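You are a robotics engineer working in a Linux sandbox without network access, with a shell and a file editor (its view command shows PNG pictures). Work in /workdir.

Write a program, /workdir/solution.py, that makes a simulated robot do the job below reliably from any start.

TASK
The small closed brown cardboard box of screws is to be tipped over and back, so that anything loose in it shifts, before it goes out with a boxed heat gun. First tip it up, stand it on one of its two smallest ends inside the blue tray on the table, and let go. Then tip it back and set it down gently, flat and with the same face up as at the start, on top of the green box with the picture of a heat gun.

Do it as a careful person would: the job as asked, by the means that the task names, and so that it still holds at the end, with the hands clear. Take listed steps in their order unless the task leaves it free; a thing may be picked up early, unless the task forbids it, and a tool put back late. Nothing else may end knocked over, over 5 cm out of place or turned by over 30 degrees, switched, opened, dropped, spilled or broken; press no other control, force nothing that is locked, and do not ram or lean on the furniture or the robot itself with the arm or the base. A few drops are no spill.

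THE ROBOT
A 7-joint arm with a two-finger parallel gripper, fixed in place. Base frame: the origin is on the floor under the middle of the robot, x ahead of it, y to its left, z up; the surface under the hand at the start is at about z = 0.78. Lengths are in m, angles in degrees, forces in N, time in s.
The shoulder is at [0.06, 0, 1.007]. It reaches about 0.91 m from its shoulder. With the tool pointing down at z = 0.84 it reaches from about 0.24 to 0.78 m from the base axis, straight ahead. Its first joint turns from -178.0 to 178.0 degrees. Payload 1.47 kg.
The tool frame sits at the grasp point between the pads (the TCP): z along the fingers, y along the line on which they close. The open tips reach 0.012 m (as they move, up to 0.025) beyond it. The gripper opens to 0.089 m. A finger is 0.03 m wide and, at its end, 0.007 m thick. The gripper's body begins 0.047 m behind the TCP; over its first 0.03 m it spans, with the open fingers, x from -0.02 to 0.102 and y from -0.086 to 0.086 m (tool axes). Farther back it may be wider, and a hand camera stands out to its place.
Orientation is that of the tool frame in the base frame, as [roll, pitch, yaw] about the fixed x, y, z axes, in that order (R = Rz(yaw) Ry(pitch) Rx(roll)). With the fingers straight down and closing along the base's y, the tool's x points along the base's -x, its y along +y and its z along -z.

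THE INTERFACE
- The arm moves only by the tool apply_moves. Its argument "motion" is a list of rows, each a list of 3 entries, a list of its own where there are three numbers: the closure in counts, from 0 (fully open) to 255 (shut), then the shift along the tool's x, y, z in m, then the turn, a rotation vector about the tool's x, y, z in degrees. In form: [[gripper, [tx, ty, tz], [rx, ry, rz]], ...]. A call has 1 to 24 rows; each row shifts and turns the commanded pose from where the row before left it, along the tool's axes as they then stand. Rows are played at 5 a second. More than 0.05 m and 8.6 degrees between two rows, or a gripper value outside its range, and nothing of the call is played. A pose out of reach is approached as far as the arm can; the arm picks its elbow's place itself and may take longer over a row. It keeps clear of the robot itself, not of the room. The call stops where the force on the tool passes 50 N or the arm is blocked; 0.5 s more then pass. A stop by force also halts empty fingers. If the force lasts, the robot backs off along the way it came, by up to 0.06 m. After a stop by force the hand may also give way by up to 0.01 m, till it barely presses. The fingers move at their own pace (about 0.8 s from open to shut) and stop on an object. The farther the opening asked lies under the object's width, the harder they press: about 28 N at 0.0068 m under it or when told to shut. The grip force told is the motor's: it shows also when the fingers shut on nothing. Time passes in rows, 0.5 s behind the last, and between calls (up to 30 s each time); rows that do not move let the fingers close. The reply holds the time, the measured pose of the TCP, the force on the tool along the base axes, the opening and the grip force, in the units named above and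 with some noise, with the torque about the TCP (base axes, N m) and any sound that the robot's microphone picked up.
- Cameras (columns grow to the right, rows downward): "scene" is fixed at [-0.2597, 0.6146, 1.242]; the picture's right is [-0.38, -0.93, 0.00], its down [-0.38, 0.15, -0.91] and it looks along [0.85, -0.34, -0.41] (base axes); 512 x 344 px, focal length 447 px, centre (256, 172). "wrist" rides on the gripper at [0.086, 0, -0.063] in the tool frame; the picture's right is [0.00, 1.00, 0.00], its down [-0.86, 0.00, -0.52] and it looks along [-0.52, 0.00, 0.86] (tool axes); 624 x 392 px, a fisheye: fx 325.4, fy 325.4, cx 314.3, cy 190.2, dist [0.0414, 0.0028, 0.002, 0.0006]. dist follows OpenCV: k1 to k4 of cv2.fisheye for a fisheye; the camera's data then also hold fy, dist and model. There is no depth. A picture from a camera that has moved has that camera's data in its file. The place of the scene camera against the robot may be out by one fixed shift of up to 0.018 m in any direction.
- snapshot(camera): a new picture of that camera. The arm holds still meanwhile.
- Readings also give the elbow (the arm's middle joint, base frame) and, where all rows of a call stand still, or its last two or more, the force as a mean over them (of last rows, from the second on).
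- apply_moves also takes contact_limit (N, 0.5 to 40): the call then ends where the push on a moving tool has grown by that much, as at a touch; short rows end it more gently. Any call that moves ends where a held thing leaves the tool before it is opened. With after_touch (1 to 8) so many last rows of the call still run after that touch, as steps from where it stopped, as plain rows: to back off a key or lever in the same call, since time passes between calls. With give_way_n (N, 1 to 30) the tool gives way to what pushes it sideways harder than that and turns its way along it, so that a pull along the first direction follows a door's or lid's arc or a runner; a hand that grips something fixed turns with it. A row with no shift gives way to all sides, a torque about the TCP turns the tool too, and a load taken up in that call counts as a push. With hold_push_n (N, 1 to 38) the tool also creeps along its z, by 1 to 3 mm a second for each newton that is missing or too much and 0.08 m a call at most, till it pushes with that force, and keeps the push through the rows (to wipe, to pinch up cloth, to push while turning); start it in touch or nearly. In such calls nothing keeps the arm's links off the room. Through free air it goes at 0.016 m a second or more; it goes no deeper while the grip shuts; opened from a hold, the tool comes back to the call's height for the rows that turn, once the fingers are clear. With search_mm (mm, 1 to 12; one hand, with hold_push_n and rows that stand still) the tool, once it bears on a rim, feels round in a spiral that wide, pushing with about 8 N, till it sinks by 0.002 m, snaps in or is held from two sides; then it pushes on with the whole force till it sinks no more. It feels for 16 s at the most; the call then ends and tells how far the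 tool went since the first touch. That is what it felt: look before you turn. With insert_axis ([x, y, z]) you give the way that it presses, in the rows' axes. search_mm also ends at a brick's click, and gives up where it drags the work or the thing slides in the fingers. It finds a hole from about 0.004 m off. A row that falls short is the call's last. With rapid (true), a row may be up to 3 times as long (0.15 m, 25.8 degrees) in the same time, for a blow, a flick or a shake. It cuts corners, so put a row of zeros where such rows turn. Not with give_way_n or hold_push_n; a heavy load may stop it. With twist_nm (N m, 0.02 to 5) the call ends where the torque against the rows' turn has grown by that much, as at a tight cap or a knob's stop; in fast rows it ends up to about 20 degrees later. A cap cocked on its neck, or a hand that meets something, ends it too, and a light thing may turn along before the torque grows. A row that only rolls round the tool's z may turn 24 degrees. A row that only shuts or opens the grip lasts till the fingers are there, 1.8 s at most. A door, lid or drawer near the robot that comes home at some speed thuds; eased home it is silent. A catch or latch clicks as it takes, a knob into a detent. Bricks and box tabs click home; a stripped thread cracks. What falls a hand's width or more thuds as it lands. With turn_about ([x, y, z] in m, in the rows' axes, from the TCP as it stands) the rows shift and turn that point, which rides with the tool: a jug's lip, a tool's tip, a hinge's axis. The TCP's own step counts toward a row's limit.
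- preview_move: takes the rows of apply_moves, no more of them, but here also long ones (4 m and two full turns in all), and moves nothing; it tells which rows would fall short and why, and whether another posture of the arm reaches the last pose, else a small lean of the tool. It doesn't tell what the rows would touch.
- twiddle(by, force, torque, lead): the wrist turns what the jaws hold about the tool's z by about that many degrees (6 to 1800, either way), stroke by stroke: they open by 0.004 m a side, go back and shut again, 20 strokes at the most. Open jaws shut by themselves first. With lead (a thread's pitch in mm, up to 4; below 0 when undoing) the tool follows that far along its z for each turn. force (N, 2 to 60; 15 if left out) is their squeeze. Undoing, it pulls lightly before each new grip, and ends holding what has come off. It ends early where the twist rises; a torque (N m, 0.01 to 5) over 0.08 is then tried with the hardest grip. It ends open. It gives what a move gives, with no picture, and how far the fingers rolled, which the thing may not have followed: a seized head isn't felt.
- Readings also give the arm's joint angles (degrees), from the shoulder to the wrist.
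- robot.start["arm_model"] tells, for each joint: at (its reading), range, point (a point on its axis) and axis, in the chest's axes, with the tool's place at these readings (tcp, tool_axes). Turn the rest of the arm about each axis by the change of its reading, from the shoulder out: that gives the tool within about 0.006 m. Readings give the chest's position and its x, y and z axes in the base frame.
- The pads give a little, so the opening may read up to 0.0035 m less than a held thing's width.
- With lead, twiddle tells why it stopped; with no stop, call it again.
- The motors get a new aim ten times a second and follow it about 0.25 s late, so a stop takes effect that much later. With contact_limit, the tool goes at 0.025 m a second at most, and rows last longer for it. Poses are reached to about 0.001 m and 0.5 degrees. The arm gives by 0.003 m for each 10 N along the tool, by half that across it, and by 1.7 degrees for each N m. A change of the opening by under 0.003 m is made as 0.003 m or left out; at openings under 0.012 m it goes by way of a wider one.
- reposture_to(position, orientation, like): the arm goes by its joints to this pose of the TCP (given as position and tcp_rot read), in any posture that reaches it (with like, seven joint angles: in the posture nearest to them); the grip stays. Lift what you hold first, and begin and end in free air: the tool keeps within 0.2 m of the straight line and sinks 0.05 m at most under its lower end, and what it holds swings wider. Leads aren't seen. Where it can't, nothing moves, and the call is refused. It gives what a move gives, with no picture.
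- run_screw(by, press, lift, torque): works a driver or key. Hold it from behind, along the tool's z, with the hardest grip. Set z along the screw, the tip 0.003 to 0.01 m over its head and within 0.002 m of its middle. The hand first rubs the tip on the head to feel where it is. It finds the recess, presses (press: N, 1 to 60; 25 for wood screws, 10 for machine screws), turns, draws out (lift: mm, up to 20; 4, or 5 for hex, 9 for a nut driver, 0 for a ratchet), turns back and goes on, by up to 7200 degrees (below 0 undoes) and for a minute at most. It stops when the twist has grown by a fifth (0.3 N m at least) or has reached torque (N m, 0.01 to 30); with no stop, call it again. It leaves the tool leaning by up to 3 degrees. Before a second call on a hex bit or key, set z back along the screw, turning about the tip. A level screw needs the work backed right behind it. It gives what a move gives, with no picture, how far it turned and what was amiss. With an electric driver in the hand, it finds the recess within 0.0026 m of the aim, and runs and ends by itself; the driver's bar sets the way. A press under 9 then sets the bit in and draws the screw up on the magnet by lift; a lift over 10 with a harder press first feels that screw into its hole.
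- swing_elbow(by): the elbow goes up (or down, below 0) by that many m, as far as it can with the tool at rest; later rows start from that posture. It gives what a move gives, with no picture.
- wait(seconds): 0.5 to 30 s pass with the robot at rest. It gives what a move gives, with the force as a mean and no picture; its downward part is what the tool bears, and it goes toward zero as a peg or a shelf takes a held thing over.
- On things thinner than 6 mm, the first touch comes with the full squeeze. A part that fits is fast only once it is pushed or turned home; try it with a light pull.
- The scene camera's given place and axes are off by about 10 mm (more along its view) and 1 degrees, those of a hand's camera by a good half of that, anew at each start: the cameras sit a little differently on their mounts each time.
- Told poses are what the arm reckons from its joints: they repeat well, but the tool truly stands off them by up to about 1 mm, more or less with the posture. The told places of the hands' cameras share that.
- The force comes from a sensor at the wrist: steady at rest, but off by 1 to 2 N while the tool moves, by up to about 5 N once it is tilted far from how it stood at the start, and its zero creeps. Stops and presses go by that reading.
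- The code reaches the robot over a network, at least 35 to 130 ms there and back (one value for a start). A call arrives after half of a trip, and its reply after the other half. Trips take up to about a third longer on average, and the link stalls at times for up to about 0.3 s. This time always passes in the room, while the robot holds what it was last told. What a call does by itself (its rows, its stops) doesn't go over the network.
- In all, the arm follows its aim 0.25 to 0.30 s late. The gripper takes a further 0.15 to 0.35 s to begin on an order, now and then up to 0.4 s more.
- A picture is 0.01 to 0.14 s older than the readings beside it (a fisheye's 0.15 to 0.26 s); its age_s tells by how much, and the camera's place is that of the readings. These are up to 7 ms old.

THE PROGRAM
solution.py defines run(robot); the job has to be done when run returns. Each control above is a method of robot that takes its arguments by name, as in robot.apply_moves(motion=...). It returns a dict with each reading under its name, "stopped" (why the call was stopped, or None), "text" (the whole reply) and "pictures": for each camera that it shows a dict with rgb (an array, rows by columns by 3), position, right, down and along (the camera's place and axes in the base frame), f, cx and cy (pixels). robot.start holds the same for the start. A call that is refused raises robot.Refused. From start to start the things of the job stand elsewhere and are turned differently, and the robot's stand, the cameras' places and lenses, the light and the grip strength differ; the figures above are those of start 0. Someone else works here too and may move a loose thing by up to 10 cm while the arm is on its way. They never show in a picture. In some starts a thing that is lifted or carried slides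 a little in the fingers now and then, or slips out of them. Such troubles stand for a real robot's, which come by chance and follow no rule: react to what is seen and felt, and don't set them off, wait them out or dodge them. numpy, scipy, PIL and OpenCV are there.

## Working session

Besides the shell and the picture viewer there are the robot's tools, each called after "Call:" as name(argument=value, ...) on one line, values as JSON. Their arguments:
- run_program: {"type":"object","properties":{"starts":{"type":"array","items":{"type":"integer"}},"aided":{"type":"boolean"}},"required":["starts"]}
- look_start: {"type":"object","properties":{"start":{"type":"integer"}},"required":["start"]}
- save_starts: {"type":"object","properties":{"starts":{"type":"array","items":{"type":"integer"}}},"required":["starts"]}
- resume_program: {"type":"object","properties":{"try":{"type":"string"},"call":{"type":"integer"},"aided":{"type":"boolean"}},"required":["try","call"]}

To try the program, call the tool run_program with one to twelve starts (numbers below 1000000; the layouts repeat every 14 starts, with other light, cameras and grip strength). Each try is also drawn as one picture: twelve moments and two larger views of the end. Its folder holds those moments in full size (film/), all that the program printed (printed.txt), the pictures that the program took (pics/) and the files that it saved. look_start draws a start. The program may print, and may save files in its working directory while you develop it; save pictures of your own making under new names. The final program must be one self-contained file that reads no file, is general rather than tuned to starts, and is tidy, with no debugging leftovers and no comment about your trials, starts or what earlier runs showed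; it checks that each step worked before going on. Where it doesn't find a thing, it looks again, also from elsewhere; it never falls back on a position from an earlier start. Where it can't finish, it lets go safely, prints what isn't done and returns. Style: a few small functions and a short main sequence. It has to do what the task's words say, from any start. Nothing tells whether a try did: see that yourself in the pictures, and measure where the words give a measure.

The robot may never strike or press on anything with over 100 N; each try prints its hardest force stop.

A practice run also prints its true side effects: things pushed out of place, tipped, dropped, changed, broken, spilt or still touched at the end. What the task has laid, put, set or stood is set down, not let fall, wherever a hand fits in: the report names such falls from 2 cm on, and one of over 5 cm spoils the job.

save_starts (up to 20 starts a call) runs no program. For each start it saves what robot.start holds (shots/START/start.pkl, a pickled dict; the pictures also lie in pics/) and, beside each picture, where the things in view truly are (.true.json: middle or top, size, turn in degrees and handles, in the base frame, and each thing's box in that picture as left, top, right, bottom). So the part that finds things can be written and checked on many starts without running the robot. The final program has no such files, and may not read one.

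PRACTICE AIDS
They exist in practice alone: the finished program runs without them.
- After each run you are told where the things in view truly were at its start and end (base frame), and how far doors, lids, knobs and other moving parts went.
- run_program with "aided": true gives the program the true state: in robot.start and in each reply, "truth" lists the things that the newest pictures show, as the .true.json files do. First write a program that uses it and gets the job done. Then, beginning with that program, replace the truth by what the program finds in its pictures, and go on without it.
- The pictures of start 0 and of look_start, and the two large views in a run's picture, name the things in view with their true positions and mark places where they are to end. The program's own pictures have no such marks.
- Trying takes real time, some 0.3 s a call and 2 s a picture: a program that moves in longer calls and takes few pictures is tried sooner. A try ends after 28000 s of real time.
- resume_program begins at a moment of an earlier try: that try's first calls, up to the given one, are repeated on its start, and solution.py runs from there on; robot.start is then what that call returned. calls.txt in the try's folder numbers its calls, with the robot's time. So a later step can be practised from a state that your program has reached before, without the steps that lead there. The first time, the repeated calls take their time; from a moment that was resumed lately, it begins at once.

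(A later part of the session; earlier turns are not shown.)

```bash
cd /workdir; ls; ls dev; wc -l dev/*.py | tail -30; cat dev/a_head.py
```

```text
dev
pics
runs
shots
solution.py
start0
a_head.py
b_see.py
bench.pkl
bench_test.py
box_test.py
build.sh
c_move.py
carton_test.py
case9.py
clutter_test.py
col.py
col2.py
core.py
d_job.py
debug.py
ed.py
face.py
face2.py
fall_data.py
fall_test.py
fall_test2.py
geo.py
grain.py
grips.py
hold_test.py
hold_test2.py
ik_test.py
kin.py
list.py
o1.txt
old1
old2
old3
old4
ov.py
plan_test.py
rand_test.py
rec.py
replay.py
sheet.py
sheet2.py
sheet3.py
sheet_scene.png
sheet_wrist.png
slid_data.py
slid_test.py
sum.py
survey_test.py
t1.py
t2.py
t3.py
t4.py
tr.sh
track_data.py
track_test.py
tray_mask_test.py
truth.py
v.png
vis.py
why.py
zoom.py
    15 dev/grips.py
    33 dev/hold_test.py
    25 dev/hold_test2.py
    21 dev/ik_test.py
    36 dev/kin.py
    12 dev/list.py
    17 dev/ov.py
    59 dev/plan_test.py
    22 dev/rand_test.py
    20 dev/rec.py
    27 dev/replay.py
    19 dev/sheet.py
    17 dev/sheet2.py
    27 dev/sheet3.py
    12 dev/slid_data.py
    25 dev/slid_test.py
    16 dev/sum.py
    18 dev/survey_test.py
    48 dev/t1.py
    60 dev/t2.py
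    25 dev/t3.py
    15 dev/t4.py
     9 dev/track_data.py
    42 dev/track_test.py
    29 dev/tray_mask_test.py
    21 dev/truth.py
    49 dev/vis.py
    12 dev/why.py
    15 dev/zoom.py
  3272 total
"""Stand the screw box on end in the blue tray, then lay it flat on the heat gun box.

The hand takes the box aslant, so that a quarter turn about the jaws' axis tips it up or
back. Things are found by fitting their known shapes to their colours' outlines.
A hand pose is [x, y, z, heading, tilt]: the jaws close level, the hand camera lies towards
the heading, and a positive tilt swings the fingers that way too.
"""
import re
from collections import namedtuple
from contextlib import suppress
from itertools import chain, product

import cv2
import numpy as np
from numpy.linalg import inv, norm
from scipy.optimize import least_squares
from scipy.spatial import cKDTree
from scipy.spatial.transform import Rotation

TABLE, TRAY_FLOOR, CARTON_TOP, TRAY_RIM = 0.78, 0.784, 0.86, 0.90
SHOULDER = np.array([0.06, 0.0])
SIZE = np.array([0.07, 0.10, 0.035])  # the screw box; its z is the face that starts on top
OPEN, SQUEEZE, DRAG_GAP = 0.089, 0.011, 0.03
LIFT, CARRY_HEIGHT, LOOK_HEIGHT = 0.03, 0.965, 1.08
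UP = np.array([0.0, 0.0, 1.0])
CUBE = np.array(list(product((-0.5, 0, 0.5), repeat=3)))

# A shape is a list of blocks (middle, size); `leeway` is that of x, y, yaw and z in a fit.
Kind = namedtuple("Kind", "name colour shape leeway")
BOX = Kind("screw box", "brown", [((0, 0, 0), SIZE)], (0.03, 0.03, 20, 0.001))
TRAY = Kind("blue tray", "blue", [((0, 0, 0), (0.299, 0.199, 0.12)),
                                  ((0, 0, 0.055), (0.31, 0.21, 0.008))], (0.03, 0.03, 20, 0.006))
CARTON = Kind("heat gun box", "green", [((0, 0, 0), (0.27, 0.22, 0.08))], None)
TRAY_SOLID = ([((s * 0.1495, 0, 0), (0.011, 0.21, 0.12)) for s in (-1, 1)]
              + [((0, s * 0.0995, 0), (0.31, 0.011, 0.12)) for s in (-1, 1)]
              + [((0, 0, -0.058), (0.3, 0.2, 0.004))])
# The heat gun box's lid in mm: surroundings, green field, lettering, the gun and its handle.
LID = [(-1, [(-150, -110), (150, -110), (150, 125), (-150, 125)]),
       (1, [(-133, -48), (133, 2), (133, 108), (-133, 108)]),
       (0, [(-122, 73), (-24, 73), (-24, 100), (-122, 100)]),
       (-1, [(-79, 14), (20, 14), (92, 26), (92, 42), (20, 51), (-79, 51)]),
       (-1, [(-53, 12), (-24, 12), (-43, -54), (-72, -54)])]
LID_STEP, PIXEL = 0.005, 1 / 325  # metres, radians
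HINTED, SURE = 0.36, 0.55  # how well a fit must agree with the picture


class Trouble(Exception):
    """A step did not go as planned."""


# ---------------------------------------------------------------- geometry

def pose(shift=(0, 0, 0), turn=(0, 0, 0)):
    T = np.eye(4)
    T[:3, :3], T[:3, 3] = Rotation.from_rotvec(turn, degrees=True).as_matrix(), shift
    return T


def carry(T, points):
    return np.asarray(points) @ np.swapaxes(T[..., :3, :3], -1, -2) + T[..., None, :3, 3]


def slid(T, x, y, yaw, z=0.0):
    """T shifted, and turned on the level about its own middle."""
    return pose(T[:3, 3] + (x, y, z), yaw * UP) @ pose(-T[:3, 3]) @ T


def tool(w):
    """The tool frame of one hand pose or of many."""
    w = np.asarray(w, float)
    h, t = np.radians(w[..., 3]), np.radians(w[..., 4])
    T = np.zeros(w.shape[:-1] + (4, 4))
    T[..., :3, 0] = np.stack([np.cos(h) * np.cos(t), np.sin(h) * np.cos(t), np.sin(t)], -1)
    T[..., :3, 1] = np.stack([np.sin(h), -np.cos(h), 0 * h], -1)
    T[..., :3, 2] = np.stack([np.cos(h) * np.sin(t), np.sin(h) * np.sin(t), -np.cos(t)], -1)
    T[..., :3, 3], T[..., 3, 3] = w[..., :3], 1
    return T


def raised(w, by):
    return np.asarray(w, float) + (0, 0, by, 0, 0)


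def ahead(heading):
    return np.array([np.cos(np.radians(heading)), np.sin(np.radians(heading)), 0 * heading])


def bearing(v):
    return np.degrees(np.arctan2(v[..., 1], v[..., 0]))


def azimuth(p):
    return bearing(np.asarray(p)[..., :2] - SHOULDER)


def wrap(angle):
    return (angle + 180) % 360 - 180


def between(corners, shift=0.03, turn=7.0):
    """Hand poses in small steps along the corners, the first corner left out."""
    steps = []
    for a, b in zip(corners, corners[1:]):
        n = int(np.ceil(max(norm((b - a)[:3]) / shift, norm((b - a)[3:]) / turn)))
        steps += list(np.linspace(a, b, n + 1)[1:])
    return np.array(steps or corners[-1:])


def within(T, p, half):
    return bool(np.all(abs(carry(inv(T), p)[..., :2]) < half))


def alike(A, B, shift, turn):
    step = inv(A) @ B
    return norm(step[:3, 3]) < shift and Rotation.from_matrix(step[:3, :3]).magnitude() < np.radians(turn)


def upward(box):
    """The box's own axis that points up."""
    axis = np.argmax(abs(box[2, :3]))
    return np.eye(3)[axis] * np.sign(box[2, axis])


def extent(axis):
    return np.abs(axis) @ SIZE
```

```bash
cd /workdir; cat dev/c_move.py
```

```text
# ---------------------------------------------------------------- moving

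class Arm:
    """The robot's readings, its motions, and a model of its joints."""

    def __init__(self, robot):
        self.robot = robot
        self.model = {key: np.array(value) for key, value in robot.start["arm_model"].items()}
        self.chest = np.array(robot.start["chest position"])
        self.w = self.behind = np.zeros(5)  # the hand's pose, and that shortly before a stop
        self.closure = 0
        self.read(robot.start)

    def read(self, reply):
        _, pitch, yaw = reply["tcp_rot"]
        self.w = np.r_[reply["position"], self.w[3] + wrap(yaw - self.w[3]), -pitch]
        self.T = pose(reply["position"])
        self.T[:3, :3] = Rotation.from_euler("xyz", reply["tcp_rot"], degrees=True).as_matrix()
        self.q, self.gap = np.array(reply["joint angles"]), reply["finger_gap"]
        return reply["stopped"]

    def follow(self, steps, **limits):
        """Go through the hand poses; tells whether the last was reached without a stop."""
        steps = [*steps, steps[-1], steps[-1]]
        for part in np.array_split(steps, -(-len(steps) // 24)):
            frames, way = [self.T, *tool(part)], np.array([self.w, *part])
            rows = [[self.closure, d[:3, 3].tolist(),
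                     Rotation.from_matrix(d[:3, :3]).as_rotvec(degrees=True).tolist()]
                    for d in inv(frames[:-1]) @ frames[1:]]
            stopped = self.read(self.robot.apply_moves(motion=rows, **limits))
            miss = norm((way - self.w) / (0.008, 0.008, 0.008, 1.5, 1.5), axis=1)
            row = int(re.search(r"(?<=row )\d+|$", stopped or "")[0] or 0)
            self.behind = way[max(0, np.argmin(miss) - 2, row - 3)]
            if stopped or miss[-1] > 1:
                return False
        return True

    def grip(self, width):
        closure = int(round(255 * max(0, 1 - width / OPEN)))
        if closure != self.closure:
            self.read(self.robot.apply_moves(motion=[[closure, [0, 0, 0], [0, 0, 0]]] * 6))
        self.closure = closure

    def reposture(self, w):
        """Go to w by the joints, ending with the elbow up and the wrist untwisted."""
        plain = np.array([azimuth(w), 0, 0, 110, 0, 70 - w[4], azimuth(w) - w[3]])
        like = self.joints(plain, [w] * 8)[0][-1]
        reply = self.robot.reposture_to(position=w[:3].tolist(), like=like.tolist(),
                                        orientation=[180.0, -w[4], wrap(w[3])])
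        self.w = w
        self.read(reply)

    def forward(self, q):
        """The tool's place and axes, and a point and the axis of each joint."""
        m = self.model
        turns = Rotation.from_rotvec(m["axis"] * (q - m["at"])[:, None], degrees=True).as_matrix()
        R, shift, points, axes = np.eye(3), self.chest, [], []
        for point, axis, turn in zip(m["point"], m["axis"], turns):
            points.append(R @ point + shift)
            axes.append(R @ axis)
            R = R @ turn
            shift = points[-1] - R @ point
        return R @ m["tcp"] + shift, R @ m["tool_axes"].T, np.array(points), np.array(axes)

    def joints(self, q, steps):
        """The joint angles and joint places along the steps, and whether all are easy to reach."""
        angles, places, easy = [], [], True
        for T in tool(steps):
            for _ in range(3):
                p, R, points, axes = self.forward(q)
                miss = np.r_[T[:3, 3] - p, 0.3 * Rotation.from_matrix(T[:3, :3] @ R.T).as_rotvec()]
                J = np.hstack([np.cross(axes, p - points), 0.3 * axes])
                q = q + np.degrees(J @ np.linalg.solve(J.T @ J + 1e-4 * np.eye(6), miss))
            low, high = self.model["range"].T
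            easy &= (norm(miss) < 0.002 and np.all((q > low + 8) & (q < high - 8))
                     and q[3] > 38 and q[5] > 8)  # neither elbow nor wrist is stretched straight
            angles.append(q)
            places.append(points)
        return angles, np.array(places), easy


# ---------------------------------------------------------------- planning

def hand_balls(gap):
    """The fingers (first twelve), knuckles, body and camera as balls (x, y, z, radius)."""
    y = gap / 2
    fingers = [(x, s * (y + 0.004), z, 0.005)
               for s, x, z in product((-1, 1), (-0.011, 0.011), (0.012, -0.004, -0.02))]
    sides = [(0, s * side, z, r) for s in (-1, 1) for side, z, r in (
        (y + 0.008, -0.032, 0.014), (y + 0.022, -0.048, 0.011), (y + 0.031, -0.064, 0.011),
        (0.062, -0.08, 0.012), (0.028, -0.073, 0.028), (0.018, -0.105, 0.038))]
    return np.array(fingers + sides + [
        (0, 0, -0.072, 0.027), (0.088, 0, -0.068, 0.021), (0.06, 0, -0.095, 0.012),
        (-0.042, 0, -0.105, 0.028), (0, 0, -0.14, 0.045), (0, 0, -0.18, 0.045),
        (0, 0, -0.22, 0.05), (0, 0, -0.26, 0.05)])


def clearance(cell, poses, hold=None, ground=0.0, gap=OPEN):
    """The free space round the hand and round its load at each pose.

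    Fingers and load may come close to the given ground: only what stands on it counts."""
    frames, balls = tool(poses), hand_balls(gap)
    hand = carry(frames, balls[:, :3])
    hand[:, :12, 2] = np.maximum(hand[:, :12, 2], ground + 0.03)
    free = [(cell.distance(hand) - balls[:, 3]).min(1)]
    if hold is not None:
        load = carry(frames @ hold, CUBE * SIZE)
        load[..., 2] = np.maximum(load[..., 2], ground + 0.03)
        free.append(cell.distance(load).min(1))
    return np.transpose(free)


def ease(cell, poses, *how):
    """A score for free space and an untwisted, unstrained arm; -inf where the hand does not fit."""
    free = clearance(cell, poses, *how).min(1)
    twist, tilt = poses[:, 3] - azimuth(poses), poses[:, 4]
    wrist = poses[:, :3] - 0.247 * tool(poses)[:, :3, 2] - (*SHOULDER, 1.007)
    stretch = norm(wrist, axis=1)
    forearm = np.degrees(np.arctan2(norm(wrist[:, :2], axis=1), 0.3 - wrist[:, 2])) - 13
    outwards, sideways, _ = tilt * ahead(twist)
    bend = np.hypot(np.maximum(0, forearm - outwards), sideways)
    mishaps = sum(np.exp(-norm(wrap(poses - w) / (0.06, 0.06, 1, 40, 20), axis=1) ** 2) for w in cell.mishaps)
    return (np.where(free < 0.004, -np.inf, np.minimum(free, 0.025)) - 0.01 * mishaps
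            - 3e-5 * abs(twist) - 5e-4 * np.maximum(0, 25 - bend)
            - 0.1 * np.maximum(0, np.maximum(stretch - 0.58, 0.33 - stretch)))


def ranked(scores):
    return [i for i in np.argsort(-scores) if np.isfinite(scores[i])]


def check_way(cell, q, corners, margin, *how):
    """The way as (corners, joints at its end), if the arm can go it with the margin kept.

    Where the way's ends have less room than the margin, that much will do."""
    free = clearance(cell, np.array([corners[0], *between(corners, 0.012, 4)]), *how)
    if np.any(free < np.minimum(margin, np.minimum(free[0], np.maximum(free[-1], 0.004)) - 0.003)):
        return None
    angles, places, easy = cell.arm.joints(q, between(corners))
    if easy and cell.distance(np.linspace(places[:, 3], places[:, 5], 6)).min() > 0.065:
        return Way(np.array(corners), angles[-1])
    return None


def first(ways):
    return next(filter(None, ways), None)


def route(cell, start, q, goal, hold=None, heights=(0, CARRY_HEIGHT, 1.01, 1.07)):
    """The lowest free way between two hand poses, or None."""
    rises = dict.fromkeys((max(0, z * a - start[2]), max(0, z * b - goal[2]))
                          for z in heights for a, b in ((1, 1), (1, 0), (0, 1)))
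    return first(check_way(cell, q, [start, raised(start, a), raised(goal, b), goal], 0.015, hold)
                 for a, b in rises)


def hover(cell, w):
    """The pose over w at which the fingers are clear of the box and of the tray's rim."""
    return raised(w, max(0.07, TRAY_RIM + 0.04 - w[2]) if place_at(cell, w[:3]) is IN_TRAY else 0.07)


def reach(cell, w, gap):
    """The empty hand's way to over w, with the joints that it then has down at w, or None."""
    way = route(cell, cell.arm.w, cell.arm.q, hover(cell, w))
    down = way and check_way(cell, way.q, [hover(cell, w), w], 0, None, place_at(cell, w[:3]).height, gap)
    return down and Way(way.corners, down.q)


def carried(poses, grasp, tilt=None):
    """The poses taken up to the grasp's carrying height, at its carrying tilt or another."""
    poses = np.array(poses)
    poses[..., 2] = np.maximum(grasp.goal.carry_height, poses[..., 2] + LIFT)
    poses[..., 4] = grasp.carry_tilt if tilt is None else tilt
    return poses


def lifts(w, grasp):
    """Ways from a resting pose up to carrying height and tilt; first those that tip lowest."""
    low = raised(w, LIFT)
    for tilt in np.linspace(grasp.carry_tilt, w[4], 7 if abs(grasp.carry_tilt - w[4]) > 20 else 1):
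        yield np.array([low, [*low[:4], tilt], carried(w, grasp, tilt), carried(w, grasp)])


def plan_lift(cell, w, q, hold, grasp):
    ground = place_at(cell, w[:3]).height
    return first(check_way(cell, q, corners, 0.008, hold, ground, grasp.width)
                 for corners in lifts(w, grasp))


def grasps(up, goal):
    """The ways to hold a box that has `up` upwards, so that it can be set down as the goal asks."""
    found = []
    for front, tilt in product(np.vstack([np.eye(3), -np.eye(3)]), np.arange(-60, 61, 7.5)):
        width = extent(np.cross(front, up))
        for new_tilt, new_up in ((tilt, up), (tilt - 90, -front), (tilt + 90, front)):
            if 0 < width < OPEN and abs(new_tilt) <= 60 and tuple(new_up) in goal.ups:
                spot = np.zeros(3)
                for axis, lean in {tuple(up): tilt, tuple(new_up): new_tilt}.items():
                    half, lean = extent(axis) / 2, np.radians(lean)
                    fingertips = 0.018 * np.cos(lean) + 0.015 * abs(np.sin(lean)) + 0.005
                    spot += np.array(axis) * max(half - 0.022, fingertips - half)
                carry_tilt = tilt if extent(up) <= extent(new_up) else new_tilt
                cost = 1e-4 * abs(tilt + new_tilt - 15) + 2e-4 * max(0, -carry_tilt)
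                found.append(Grasp(front, spot, tilt, width, goal, carry_tilt, new_up, cost))
    return found


def opening(grasp):
    return min(OPEN, grasp.width + 0.02)


def grasp_poses(boxes, grasp):
    p = carry(boxes, grasp.spot)[:, 0]
    twist = wrap(bearing(boxes[:, :3, :3] @ grasp.front) - azimuth(p))
    return np.c_[p, azimuth(p) + twist, np.full(len(p), grasp.tilt)]


def stop_ease(cell, poses, grasp, hold=None):
    """The ease of poses at which the box is taken or set down, and of carrying it over them."""
    ground = place_at(cell, poses[:, :3].mean(0)).height
    return (ease(cell, poses, hold, ground, opening(grasp)) - grasp.cost
            + 0.5 * ease(cell, carried(poses, grasp), None, ground, grasp.width))


def ease_of_taking(cell, boxes, goal):
    """How well a box at each of these poses could be taken for the goal."""
    return np.max([stop_ease(cell, grasp_poses(boxes, grasp), grasp)
                   for grasp in grasps(upward(boxes[0]), goal)], 0)


def set_down_poses(hold, up, spots, heading):
    """The hand poses that rest the held box with `up` upwards on each spot."""
    x, _, z = hold[:3, :3] @ up
    poses = np.zeros((len(spots), 5))
    poses[:, 3:] = heading, np.degrees(np.arctan2(x, -z))
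    poses[:, :3] = spots + extent(up) / 2 * UP - (tool(poses) @ hold)[:, :3, 3]
    return poses


def placings(cell, hold, grasp):
    """Hand poses that set the box down at the grasp's goal, one for each heading, best first."""
    spots, costs = grasp.goal.spots(cell)
    found = []
    for twist in np.arange(-165, 166, 15) if len(spots) else []:
        poses = set_down_poses(hold, grasp.up, spots, azimuth(spots.mean(0)) + twist)
        scores = stop_ease(cell, poses, grasp, hold) - costs
        good = ranked(scores)[:40]
        if good and grasp.goal.then:
            next_time = ease_of_taking(cell, tool(poses[good]) @ hold, grasp.goal.then)
            scores[good] += np.maximum(next_time, -0.05) if grasp.goal is IN_TRAY else next_time
        found += [(scores[good[i]], poses[good[i]]) for i in ranked(scores[good])[:1]]
    return [w for _, w in sorted(found, key=lambda f: -f[0])]


def plan_set_down(cell, start, q, hold, grasp):
    """(the way to over the grasp's goal, the way down from there), or None."""
    for heights, w in product(([0], [1.01, 1.07]), placings(cell, hold, grasp)[:10]):
        over = route(cell, start, q, carried(w, grasp), hold, heights)
        down = over and first(check_way(cell, over.q, corners[::-1], 0.008, hold, grasp.goal.height,
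                                        grasp.width) for corners in lifts(w, grasp))
        if down:
            return over, down
    return None


def plan_transfer(cell, goal):
    """(a grasp with which the box can be set down at the goal, the way to over it), or None."""
    choices = grasps(upward(cell.box), goal)
    poses = [grasp_poses(cell.box[None], grasp) for grasp in choices]
    for i in ranked(np.hstack([stop_ease(cell, w, grasp) for w, grasp in zip(poses, choices)]))[:6]:
        w, grasp = poses[i][0], choices[i]
        hold = inv(tool(w)) @ cell.box
        way = reach(cell, w, opening(grasp))
        lift = way and plan_lift(cell, w, way.q, hold, grasp)
        plan = lift and plan_set_down(cell, lift.corners[-1], lift.q, hold, grasp)
        if plan:
            in_vain = alike(tool(raised(plan[1].corners[-1], -LIFT)) @ hold, cell.box, 0.025, 20)
            return None if in_vain and goal not in (IN_TRAY, ON_CARTON) else (grasp, way)
    return None


def plan_press(cell, shift):
    """(the way to over the box, the poses of fingertips that draw it along), or None."""
    top = cell.box[:3, 3] + extent(upward(cell.box)) / 2 * UP
    ways = np.array([[[*(top + (lead + part) * shift), azimuth(top) + twist, tilt] for part in (0, 1)]
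                     for lead, twist, tilt in product((0, 0.018 / norm(shift)), range(-165, 166, 15),
                                                      range(-30, 46, 15))])
    ways[..., :3] -= 0.024 * tool(ways)[..., :3, 2]
    scores = ease(cell, np.vstack(ways), None, top[2], DRAG_GAP).reshape(-1, 2).min(1)
    for i in ranked(scores - 1e-4 * abs(ways[:, 0, 4]))[:4]:
        way = reach(cell, ways[i, 0], DRAG_GAP)
        if way and check_way(cell, way.q, ways[i], 0.006, None, top[2], DRAG_GAP):
            return way, ways[i]
    return None


def plan_drag(cell, goal):
    """How to draw the box straight to where it can be taken for the goal, or None."""
    shifts = np.array([far * ahead(a) for far, a in product((0.02, 0.04, 0.06, 0.08), range(0, 360, 20))])
    boxes = np.array([slid(cell.box, x, y, 0) for x, y, _ in shifts])
    spots, _ = goal.spots(cell)
    astray = cKDTree(spots[:, :2]).query(boxes[:, :2, 3])[0]
    scores = ease_of_taking(cell, boxes, goal) - 0.1 * norm(shifts, axis=1)
    return first(plan_press(cell, shifts[i]) for i in ranked(np.where(astray < 0.02, scores, -np.inf))[:8])


def tray_spots(cell):
    local = np.array(list(product(np.arange(-0.075, 0.076, 0.015), np.arange(-0.05, 0.051, 0.01),
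                                  [TRAY_FLOOR - cell.tray[2, 3]])))
    return carry(cell.tray, local), 0.03 * norm(local[:, :2], axis=1)


def carton_spots(cell):
    local = np.array(list(product((-0.02, 0, 0.02), (-0.015, 0, 0.015), [0.04])))
    return carry(cell.carton, local), 0.1 * norm(local[:, :2], axis=1)


def bench_spots(cell):
    room = cv2.distanceTransform(np.uint8(cell.bare), cv2.DIST_L2, 5)[::2, ::2] * 0.01
    grid = cell.grid[::2, ::2]
    costs = 0.04 * norm(grid[..., :2] - cell.box[:2, 3], axis=2) + 0.1 * np.maximum(0, 0.12 - room)
    good = np.argsort(costs[room > 0.06])[:150]
    return grid[room > 0.06][good], costs[room > 0.06][good]


Way = namedtuple("Way", "corners q")
# `front` (to the heading), `spot` (the TCP) and `up` (at the goal) are in the box's frame.
Grasp = namedtuple("Grasp", "front spot tilt width goal carry_tilt up cost")
# `ups` are the box's axes that may point up there; `then` is where it is to go afterwards.
Place = namedtuple("Place", "height spots ups then carry_height", defaults=((), None, CARRY_HEIGHT))
ON_CARTON = Place(CARTON_TOP, carton_spots, ((0, 0, 1),))
IN_TRAY = Place(TRAY_FLOOR, tray_spots, ((0, 1, 0), (0, -1, 0)), ON_CARTON)
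ON_BENCH = Place(TABLE, bench_spots)


def place_at(cell, p):
    if within(cell.tray, p, (0.15, 0.1)):
        return IN_TRAY
    return ON_CARTON if within(cell.carton, p, (0.135, 0.11)) else ON_BENCH


def next_places(cell, goal):
    """Where the box should go next; else, to take it better from there, close by or the bench."""
    up = upward(cell.box)
    target = goal if grasps(up, goal) else IN_TRAY
    close_by = place_at(cell, cell.box[:3, 3])._replace(ups=(tuple(up),), then=target, carry_height=0)
    return target, close_by, ON_BENCH._replace(ups=close_by.ups, then=target)
```

```bash
cd /workdir; cat dev/d_job.py
```

```text
# ---------------------------------------------------------------- the workplace

class Cell:
    """The arm, its hand camera, and what is known of the things round it."""

    def __init__(self, robot):
        self.robot, self.arm = robot, Arm(robot)
        self.mount, self.white, self.views, self.dark = np.eye(4), None, [], {}
        self.mishaps = []  # hand poses at which a step failed
        self.tray = self.carton = self.box = self.bench = self.clutter = None
        self.grasp = self.hold = None  # while the box is held: how, and its pose in the tool's frame
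        self.fell = self.tumbled = self.doubted = False
        self.grid = level_grid(SHOULDER, TABLE, 1.0, 0.01)
        self.seen, self.bare = np.zeros((2, *self.grid.shape[:2]), bool)

    def distance(self, points):
        """From each point to the nearest thing that the arm must keep off."""
        solids = [(TRAY_SOLID, self.tray), (CARTON.shape, self.carton)]
        if self.bench:  # shelves and posts rise beyond the bench's far edge
            frame, width = self.bench
            solids.append(([((width / 2 + 1, 0, 2), (2, 6, 2))], frame))
        nearest = points[..., 2] - TABLE
        for shape, T in solids:
            for middle, size in shape if T is not None else []:
                over = abs(carry(inv(T), points) - middle) - np.array(size) / 2
                far = norm(np.maximum(over, 0), axis=-1) + np.minimum(over.max(-1), 0)
                nearest = np.minimum(nearest, far)
        if self.clutter is not None:
            nearest = np.minimum(nearest, self.clutter.query(points, distance_upper_bound=0.09)[0])
        return nearest

    def view(self):
        view = View(self.robot.snapshot(camera="wrist")["pictures"]["wrist"], self.mount, self.white)
        fingers = [((0, s * (self.arm.gap / 2 + 0.032), -0.02), (0.036, 0.07, 0.075)) for s in (-1, 1)]
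        view.clear &= view.beside(fingers, self.arm.T)
        if self.tray is not None:
            on_tray = cv2.erode(np.uint8(~view.beside(TRAY_SOLID, self.tray, 1)), np.ones((21, 21)))
            view.on_tray = (on_tray > 0) & view.beside(fingers, self.arm.T, 2)
        return view

    def holds_box(self):
        return self.grasp is not None and self.arm.gap > self.grasp.width - 0.006

    def try_to_go(self, corners, shift=0.03, turn=7.0, **limits):
        arrived = self.arm.follow(between([self.arm.w, *corners], shift, turn), **limits)
        if self.grasp and not self.holds_box():
            raise Trouble("the screw box slipped out of the fingers")
        return arrived

    def go(self, corners, *steps, **limits):
        if not self.try_to_go(corners, *steps, **limits):
            raise Trouble("the arm was stopped on its way")

    def stand_by(self, towards):
        """Raise the empty hand, draw it in, and untwist the arm facing that way."""
        w = self.arm.w
        self.try_to_go([raised(w, max(0, 1.0 - w[2])),
                        np.r_[SHOULDER + 0.38 * ahead(azimuth(w))[:2], 1.12, w[3], 0]])
        with suppress(self.robot.Refused):
            self.arm.reposture(np.r_[SHOULDER + 0.38 * ahead(towards)[:2], 1.12, towards + 30, 10])

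    def look_down(self, p, twist=0.0):
        """A view from high over p, or None if the hand cannot get there."""
        heading = azimuth(p) + twist
        w = np.r_[p[:2] - 0.08 * ahead(heading)[:2], LOOK_HEIGHT, heading, 31]
        way = route(self, self.arm.w, self.arm.q, w, None, (1.01, 1.07))
        if not way:
            return None
        self.go(way.corners)
        return self.view()

    def map_bench(self, view):
        """Add the bare bench that the view shows, and find the bench's edges anew."""
        unhidden = view.beside(TRAY.shape, self.tray)
        if self.carton is not None:
            unhidden &= view.beside(CARTON.shape, self.carton)
        seen = ((view.sample(unhidden, self.grid) > 0.9)
                & (norm(self.grid[..., :2] - view.camera[:2, 3], axis=2) < 0.5)
                & (norm(self.grid[..., :2] - SHOULDER, axis=2) > 0.3))
        self.seen |= seen
        self.bare |= seen & (view.sample(view.mask("grey"), self.grid) > 0.9)
        self.bench = bench_frame(self.grid[self.seen], self.bare[self.seen] - 0.2)
        self.views.append(view)

    def map_clutter(self, view, kind, height):
        """Note the dark things on the bench round that kind of thing, taken to be so high."""
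        dark = view.mask("black") & view.clear
        for known, T in ((TRAY, self.tray), (CARTON, self.carton), (BOX, self.box)):
            if T is not None:
                dark &= view.beside(known.shape, T, 10)
        rays = view.rays[::3, ::3][dark[::3, ::3] > 0]
        feet, (frame, width) = view.on_level(rays, TABLE), self.bench
        rays = rays[(abs(carry(inv(frame), feet)[:, 0]) < width / 2 - 0.03)
                    & (norm(feet[:, :2] - view.camera[:2, 3], axis=1) < 0.4)]
        self.dark[kind.name] = np.vstack([view.on_level(rays, TABLE + h)
                                          for h in np.arange(height, 0.01, -0.025)])
        self.clutter = cKDTree(np.vstack([*self.dark.values()]))

    def on_bench(self, T):
        frame, width = self.bench
        return within(frame, T[:3, 3], (width / 2 + 0.06, 2)) and norm(T[:2, 3] - SHOULDER) < 0.9

    def box_rests(self, view, ray):
        """The ways in which the box may rest where that ray meets it."""
        rests = []
        for turn, height in zip(((0, 90, 0), (90, 0, 0), (0, 0, 0)), SIZE):
            for place in (ON_CARTON, IN_TRAY, ON_BENCH):
                T = pose(view.on_level(ray, place.height + height / 2), turn)
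                if place_at(self, T[:3, 3]) is place and self.on_bench(T):
                    rests.append(T)
        return [T for T in rests if self.box is not None or upward(T)[2]]


def tray_rests(view, ray):
    p = view.on_level(ray, TABLE + 0.06)
    return [pose(p)] if 0.25 < norm(p[:2] - SHOULDER) < 0.85 else []


def search(cell, kind, detector, hints):
    """(pose, view) of a thing seen from right above; looks at the hints, then along the bench."""
    def along_bench():
        for far in (0.3, -0.3, 0, 0.55, -0.55):
            frame, _ = cell.bench
            yield carry(frame, (0, carry(inv(frame), cell.tray[:3, 3])[0, 1] + far, TABLE))[0]

    for p in chain(hints, along_bench()):
        for _ in range(3):
            view = cell.look_down(p)
            if view is None:
                break
            cell.map_bench(view)
            score, T = detector(view)
            if score < HINTED or not cell.on_bench(T):
                break
            off, p = norm(T[:2, 3] - p[:2]), T[:3, 3]
            if score > SURE and off < 0.07:
                return T, view
            if off < 0.02:
                break
    raise Trouble(f"the {kind.name} was not found")


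def hints_from(cell, detector):
    """Where the views taken so far best show the thing."""
    score, T = best(f for f in map(detector, cell.views) if f[0] > HINTED and cell.on_bench(f[1]))
    return [T[:3, 3]] if score else []


def survey_tray(cell):
    """Find the tray, and on it how the hand camera sits."""
    arm, scene = cell.arm, View(cell.robot.start["pictures"]["scene"])
    _, seen = detect(scene, TRAY, tray_rests)
    towards = azimuth(arm.w if seen is None else seen[:3, 3])
    hints = [(*SHOULDER, TABLE) + 0.5 * ahead(towards + a) for a in (0, 30, -30)]
    if seen is not None:
        hints.insert(0, seen[:3, 3])
    cell.stand_by(towards)
    for p in hints:
        for _ in range(3):
            views = [cell.look_down(p, 55)]
            _, tray = detect(views[0], TRAY, tray_rests) if views[0] else (0, None)
            if tray is None:
                break
            p = tray[:3, 3]
            views += filter(None, [cell.look_down(p, -55) or cell.look_down(p)])
            cell.white = bench_colour(np.vstack([view.rgb for view in views]))
            for view in views:
                view.white = cell.white
            mount, tray = calibrate(views, tray)
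            for view in views:
                view.camera = view.told @ mount
            if min(proof(view, TRAY, view.mask("blue"), tray) for view in views) > 0.75:
                cell.mount, cell.tray = mount, tray
                for view in views:
                    cell.map_bench(view)
                return
    raise Trouble("the blue tray was not found")


def find_tray(cell):
    cell.tray, _ = search(cell, TRAY, lambda view: detect(view, TRAY, tray_rests), [cell.tray[:3, 3]])


def find_carton(cell):
    hints = hints_from(cell, detect_carton) if cell.carton is None else [cell.carton[:3, 3]]
    cell.carton, view = search(cell, CARTON, detect_carton, hints)
    cell.map_clutter(view, CARTON, TRAY_RIM - TABLE)


def find_box(cell):
    """Look for the box from above, and note what lies round it."""
    def detector(view):
        return detect(view, BOX, cell.box_rests)

    last = cell.box
    box, view = search(cell, BOX, detector, hints_from(cell, detector) if last is None else [last[:3, 3]])
    if last is not None:
        rolled = cell.fell or extent(upward(box)) != extent(upward(last))
        box = name_faces(box, last, rolled)
        cell.fell, cell.tumbled = False, cell.tumbled or rolled
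    cell.box = box
    cell.map_clutter(view, BOX, 0.07)
    cell.bare |= view.sample(~view.beside(BOX.shape, box, 12), cell.grid) > 0.5


def name_faces(box, last, rolled):
    """Top and bottom look alike: name the faces by how far the box has rolled from `last`."""
    roll = np.cross(UP, box[:3, 3] - last[:3, 3])
    roll *= min(90 / 0.042, 150 / (norm(roll) + 1e-6))
    likely = (pose(turn=roll * rolled) @ last)[:3, :3]
    return max((box @ pose(turn=turn) for turn in ((0, 0, 0), *(180 * np.eye(3)))),
               key=lambda T: np.sum(T[:3, :3] * likely) + 2 * T[2, :3] @ likely[2])


def track(view, kind, old):
    """The thing's pose refined by the view, or None if it is no longer about there."""
    score, new = fit(view, kind, patches(view, kind, old, 10), old, (0.004, 0.004, 2, 0.001))
    return new if score > SURE and alike(old, new, 0.015, 10) else None


def box_stays(cell):
    view = cell.view()
    eye, box = carry(inv(cell.tray), [view.camera[:3, 3], cell.box[:3, 3]])
    for middle, size in TRAY_SOLID:
        if np.prod((np.array([eye, box]) - middle)[:, np.argmin(size)]) < 0:  # a wall between them
            view.clear &= view.beside([(middle, size)], cell.tray)
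    seen = track(view, BOX, cell.box)
    if seen is not None:
        cell.box = seen
    return seen is not None


def goal_stays(cell, goal, view):
    """Whether the view shows the tray or the heat gun box still in its place."""
    if goal is IN_TRAY:
        return track(view, TRAY, cell.tray) is not None
    return goal is not ON_CARTON or lid_agreement(view, cell.carton) > 0.65


def has_slid(cell, view):
    """Measure whether the held box has sagged in the fingers, and blank it in the view."""
    def in_jaws(T, x, z, pitch, y=0.0):
        return hand @ pose((x, y, z), (0, pitch, 0)) @ inv(hand) @ T

    hand = cell.arm.T
    old = hand @ cell.hold
    mask = patches(view, BOX, old, 45)
    starts = [old] + [in_jaws(slid(old, 0, 0, 0, -0.02), 0, 0, pitch) for pitch in (-30, 0, 30)]
    score, new = best(fit(view, BOX, mask, T, (0.005, 0.005, 4, 0.0005), in_jaws) for T in starts)
    view.clear &= view.beside(BOX.shape, old, 12) & view.beside(BOX.shape, new, 12)
    was, now = carry(np.array([old, new]), CUBE * SIZE)[..., 2].min(1)
    if score < SURE or now > was - 0.016:
        return False
    cell.hold = inv(hand) @ new
    return True


# ---------------------------------------------------------------- handling

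def aim(cell, grasp):
    """The grasp pose after a fresh look at the box."""
    if not box_stays(cell):
        raise Trouble("the screw box is not where it was")
    w = grasp_poses(cell.box[None], grasp)[0]
    w[3] = cell.arm.w[3] + wrap(w[3] - cell.arm.w[3])
    return w


def pick(cell, grasp, way):
    """Take the box, tip it flat if it stands, and lift it to carrying height."""
    arm = cell.arm
    arm.grip(opening(grasp))
    cell.go(way.corners)
    w = aim(cell, grasp)
    cell.go([hover(cell, w)])
    cell.go([w], contact_limit=6)
    if place_at(cell, w[:3]) is not IN_TRAY:  # deep in the tray it is too dark for a last look
        cell.go([aim(cell, grasp)], contact_limit=6)
    arm.grip(grasp.width - SQUEEZE)
    hold = inv(arm.T) @ cell.box
    lift = abs(arm.gap - grasp.width) < 0.005 and plan_lift(cell, arm.w, arm.q, hold, grasp)
    if not lift:
        arm.grip(opening(grasp))
        raise Trouble("the fingers got no hold by which to lift the screw box")
    cell.grasp, cell.hold = grasp, hold
    cell.go(lift.corners, 0.02, 5)


def set_down(cell):
    """Carry the box to its goal, lower and tip it, feel for the ground, and let go."""
    arm = cell.arm
    has_slid(cell, cell.view())
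    for _ in range(3):
        plan = plan_set_down(cell, arm.w, arm.q, cell.hold, cell.grasp)
        if not plan:
            raise Trouble("there is no free way to set the screw box down")
        over, down = plan
        cell.go(over.corners)
        view = cell.view()
        if not has_slid(cell, view):
            break
    if not cell.doubted and not goal_stays(cell, cell.grasp.goal, view):
        cell.doubted = True
        raise Trouble("the place for the screw box is not where it was")
    cell.go(down.corners, 0.01, 5, contact_limit=8)
    rest = raised(down.corners[-1], -LIFT)
    if cell.try_to_go([raised(rest, -0.02)], 0.0015, contact_limit=2.5):
        raise Trouble("the screw box met no ground")
    release(cell)


def release(cell):
    """Open the fingers from a hold, and raise them clear of the box."""
    arm = cell.arm
    if cell.grasp:
        cell.fell = not cell.holds_box()
        cell.box = (tool(arm.behind) if cell.fell else arm.T) @ cell.hold
        arm.grip(opening(cell.grasp))
        cell.grasp = cell.hold = None
    if arm.w[2] < CARRY_HEIGHT - 0.01:
        cell.try_to_go([hover(cell, arm.w)], 0.015)


def settle(cell, goal):
    """Give the box a moment, then see how it rests."""
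    up = upward(cell.box)
    turn = Rotation.align_vectors([UP], [cell.box[:3, :3] @ up])[0].as_matrix()
    cell.box[:3, :3], cell.box[2, 3] = turn @ cell.box[:3, :3], goal.height + extent(up) / 2
    cell.arm.read(cell.robot.wait(seconds=1.5))
    if not box_stays(cell):
        find_box(cell)


def drag(cell, way, poses):
    """Draw the box along with the fingertips pressed lightly on it."""
    cell.arm.grip(DRAG_GAP)
    cell.go(way.corners)
    if not box_stays(cell):
        raise Trouble("the screw box is not where it was")
    cell.go([raised(poses[0], 0.016)], contact_limit=5)
    if cell.try_to_go([raised(poses[0], -0.01)], 0.0015, contact_limit=3):
        raise Trouble("the fingertips did not meet the screw box")
    hold = inv(cell.arm.T) @ cell.box
    cell.try_to_go([cell.arm.w + poses[1] - poses[0]], 0.008, hold_push_n=4)
    cell.box = cell.arm.T @ hold
    release(cell)
    cell.arm.grip(OPEN)
    find_box(cell)


def let_go(cell):
    """Free the hand; a box that it holds is set down close by, on the bench, or right there."""
    arm, grasp = cell.arm, cell.grasp
    if cell.holds_box():
        ups = upward(tool(carried(arm.w, grasp)) @ cell.hold), upward(cell.box), grasp.up
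        places = place_at(cell, arm.w[:3]), ON_BENCH
        for up, place in product(dict.fromkeys(map(tuple, ups)), places):
            if cell.holds_box():
                cell.grasp = grasp._replace(goal=place._replace(then=None), up=np.array(up))
                with suppress(Trouble):
                    set_down(cell)
    if cell.holds_box():
        arm.follow(between([arm.w, raised(arm.w, TABLE - arm.w[2])], 0.003), contact_limit=3)
    release(cell)


def advance(cell, goal):
    """One step towards the goal; tells whether the box was set down there."""
    places = next_places(cell, goal)
    for place in places:
        plan = plan_transfer(cell, place)
        if plan:
            pick(cell, *plan)
            set_down(cell)
            settle(cell, place)
            return place is goal
    plan = plan_drag(cell, places[1])
    if not plan:
        raise Trouble("there is no free way to take the screw box")
    drag(cell, *plan)
    return False


def bring(cell, goal):
    """Work until the box has been set down at the goal and is seen to rest there as asked."""
    for _ in range(25):
        try:
            if (advance(cell, goal) and place_at(cell, cell.box[:3, 3]) is goal
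                    and tuple(upward(cell.box)) in goal.ups):
                return
        except Trouble as trouble:
            print(f"Looking again: {trouble}.")
            if cell.holds_box() or not cell.grasp:
                cell.mishaps.append(cell.arm.w)
            let_go(cell)
            cell.stand_by(azimuth(cell.tray[:3, 3]))
            find_tray(cell)
            find_carton(cell)
            find_box(cell)
    raise Trouble("too many tries went wrong")


def run(robot):
    cell = Cell(robot)
    left = ["standing the screw box in the tray", "laying it on the heat gun box"]
    try:
        survey_tray(cell)
        find_carton(cell)
        find_box(cell)
        bring(cell, IN_TRAY)
        left.pop(0)
        bring(cell, ON_CARTON)
        cell.try_to_go([raised(cell.arm.w, 0.06)])
        print("Done: the screw box stood on end in the tray and now lies on the heat gun box.")
        if cell.tumbled:
            print("It fell on the way, so which face is up was judged from how it rolled.")
    except (Trouble, robot.Refused) as trouble:
        let_go(cell)
        print(f"Not done: {' and '.join(left)}; {trouble}.")
```

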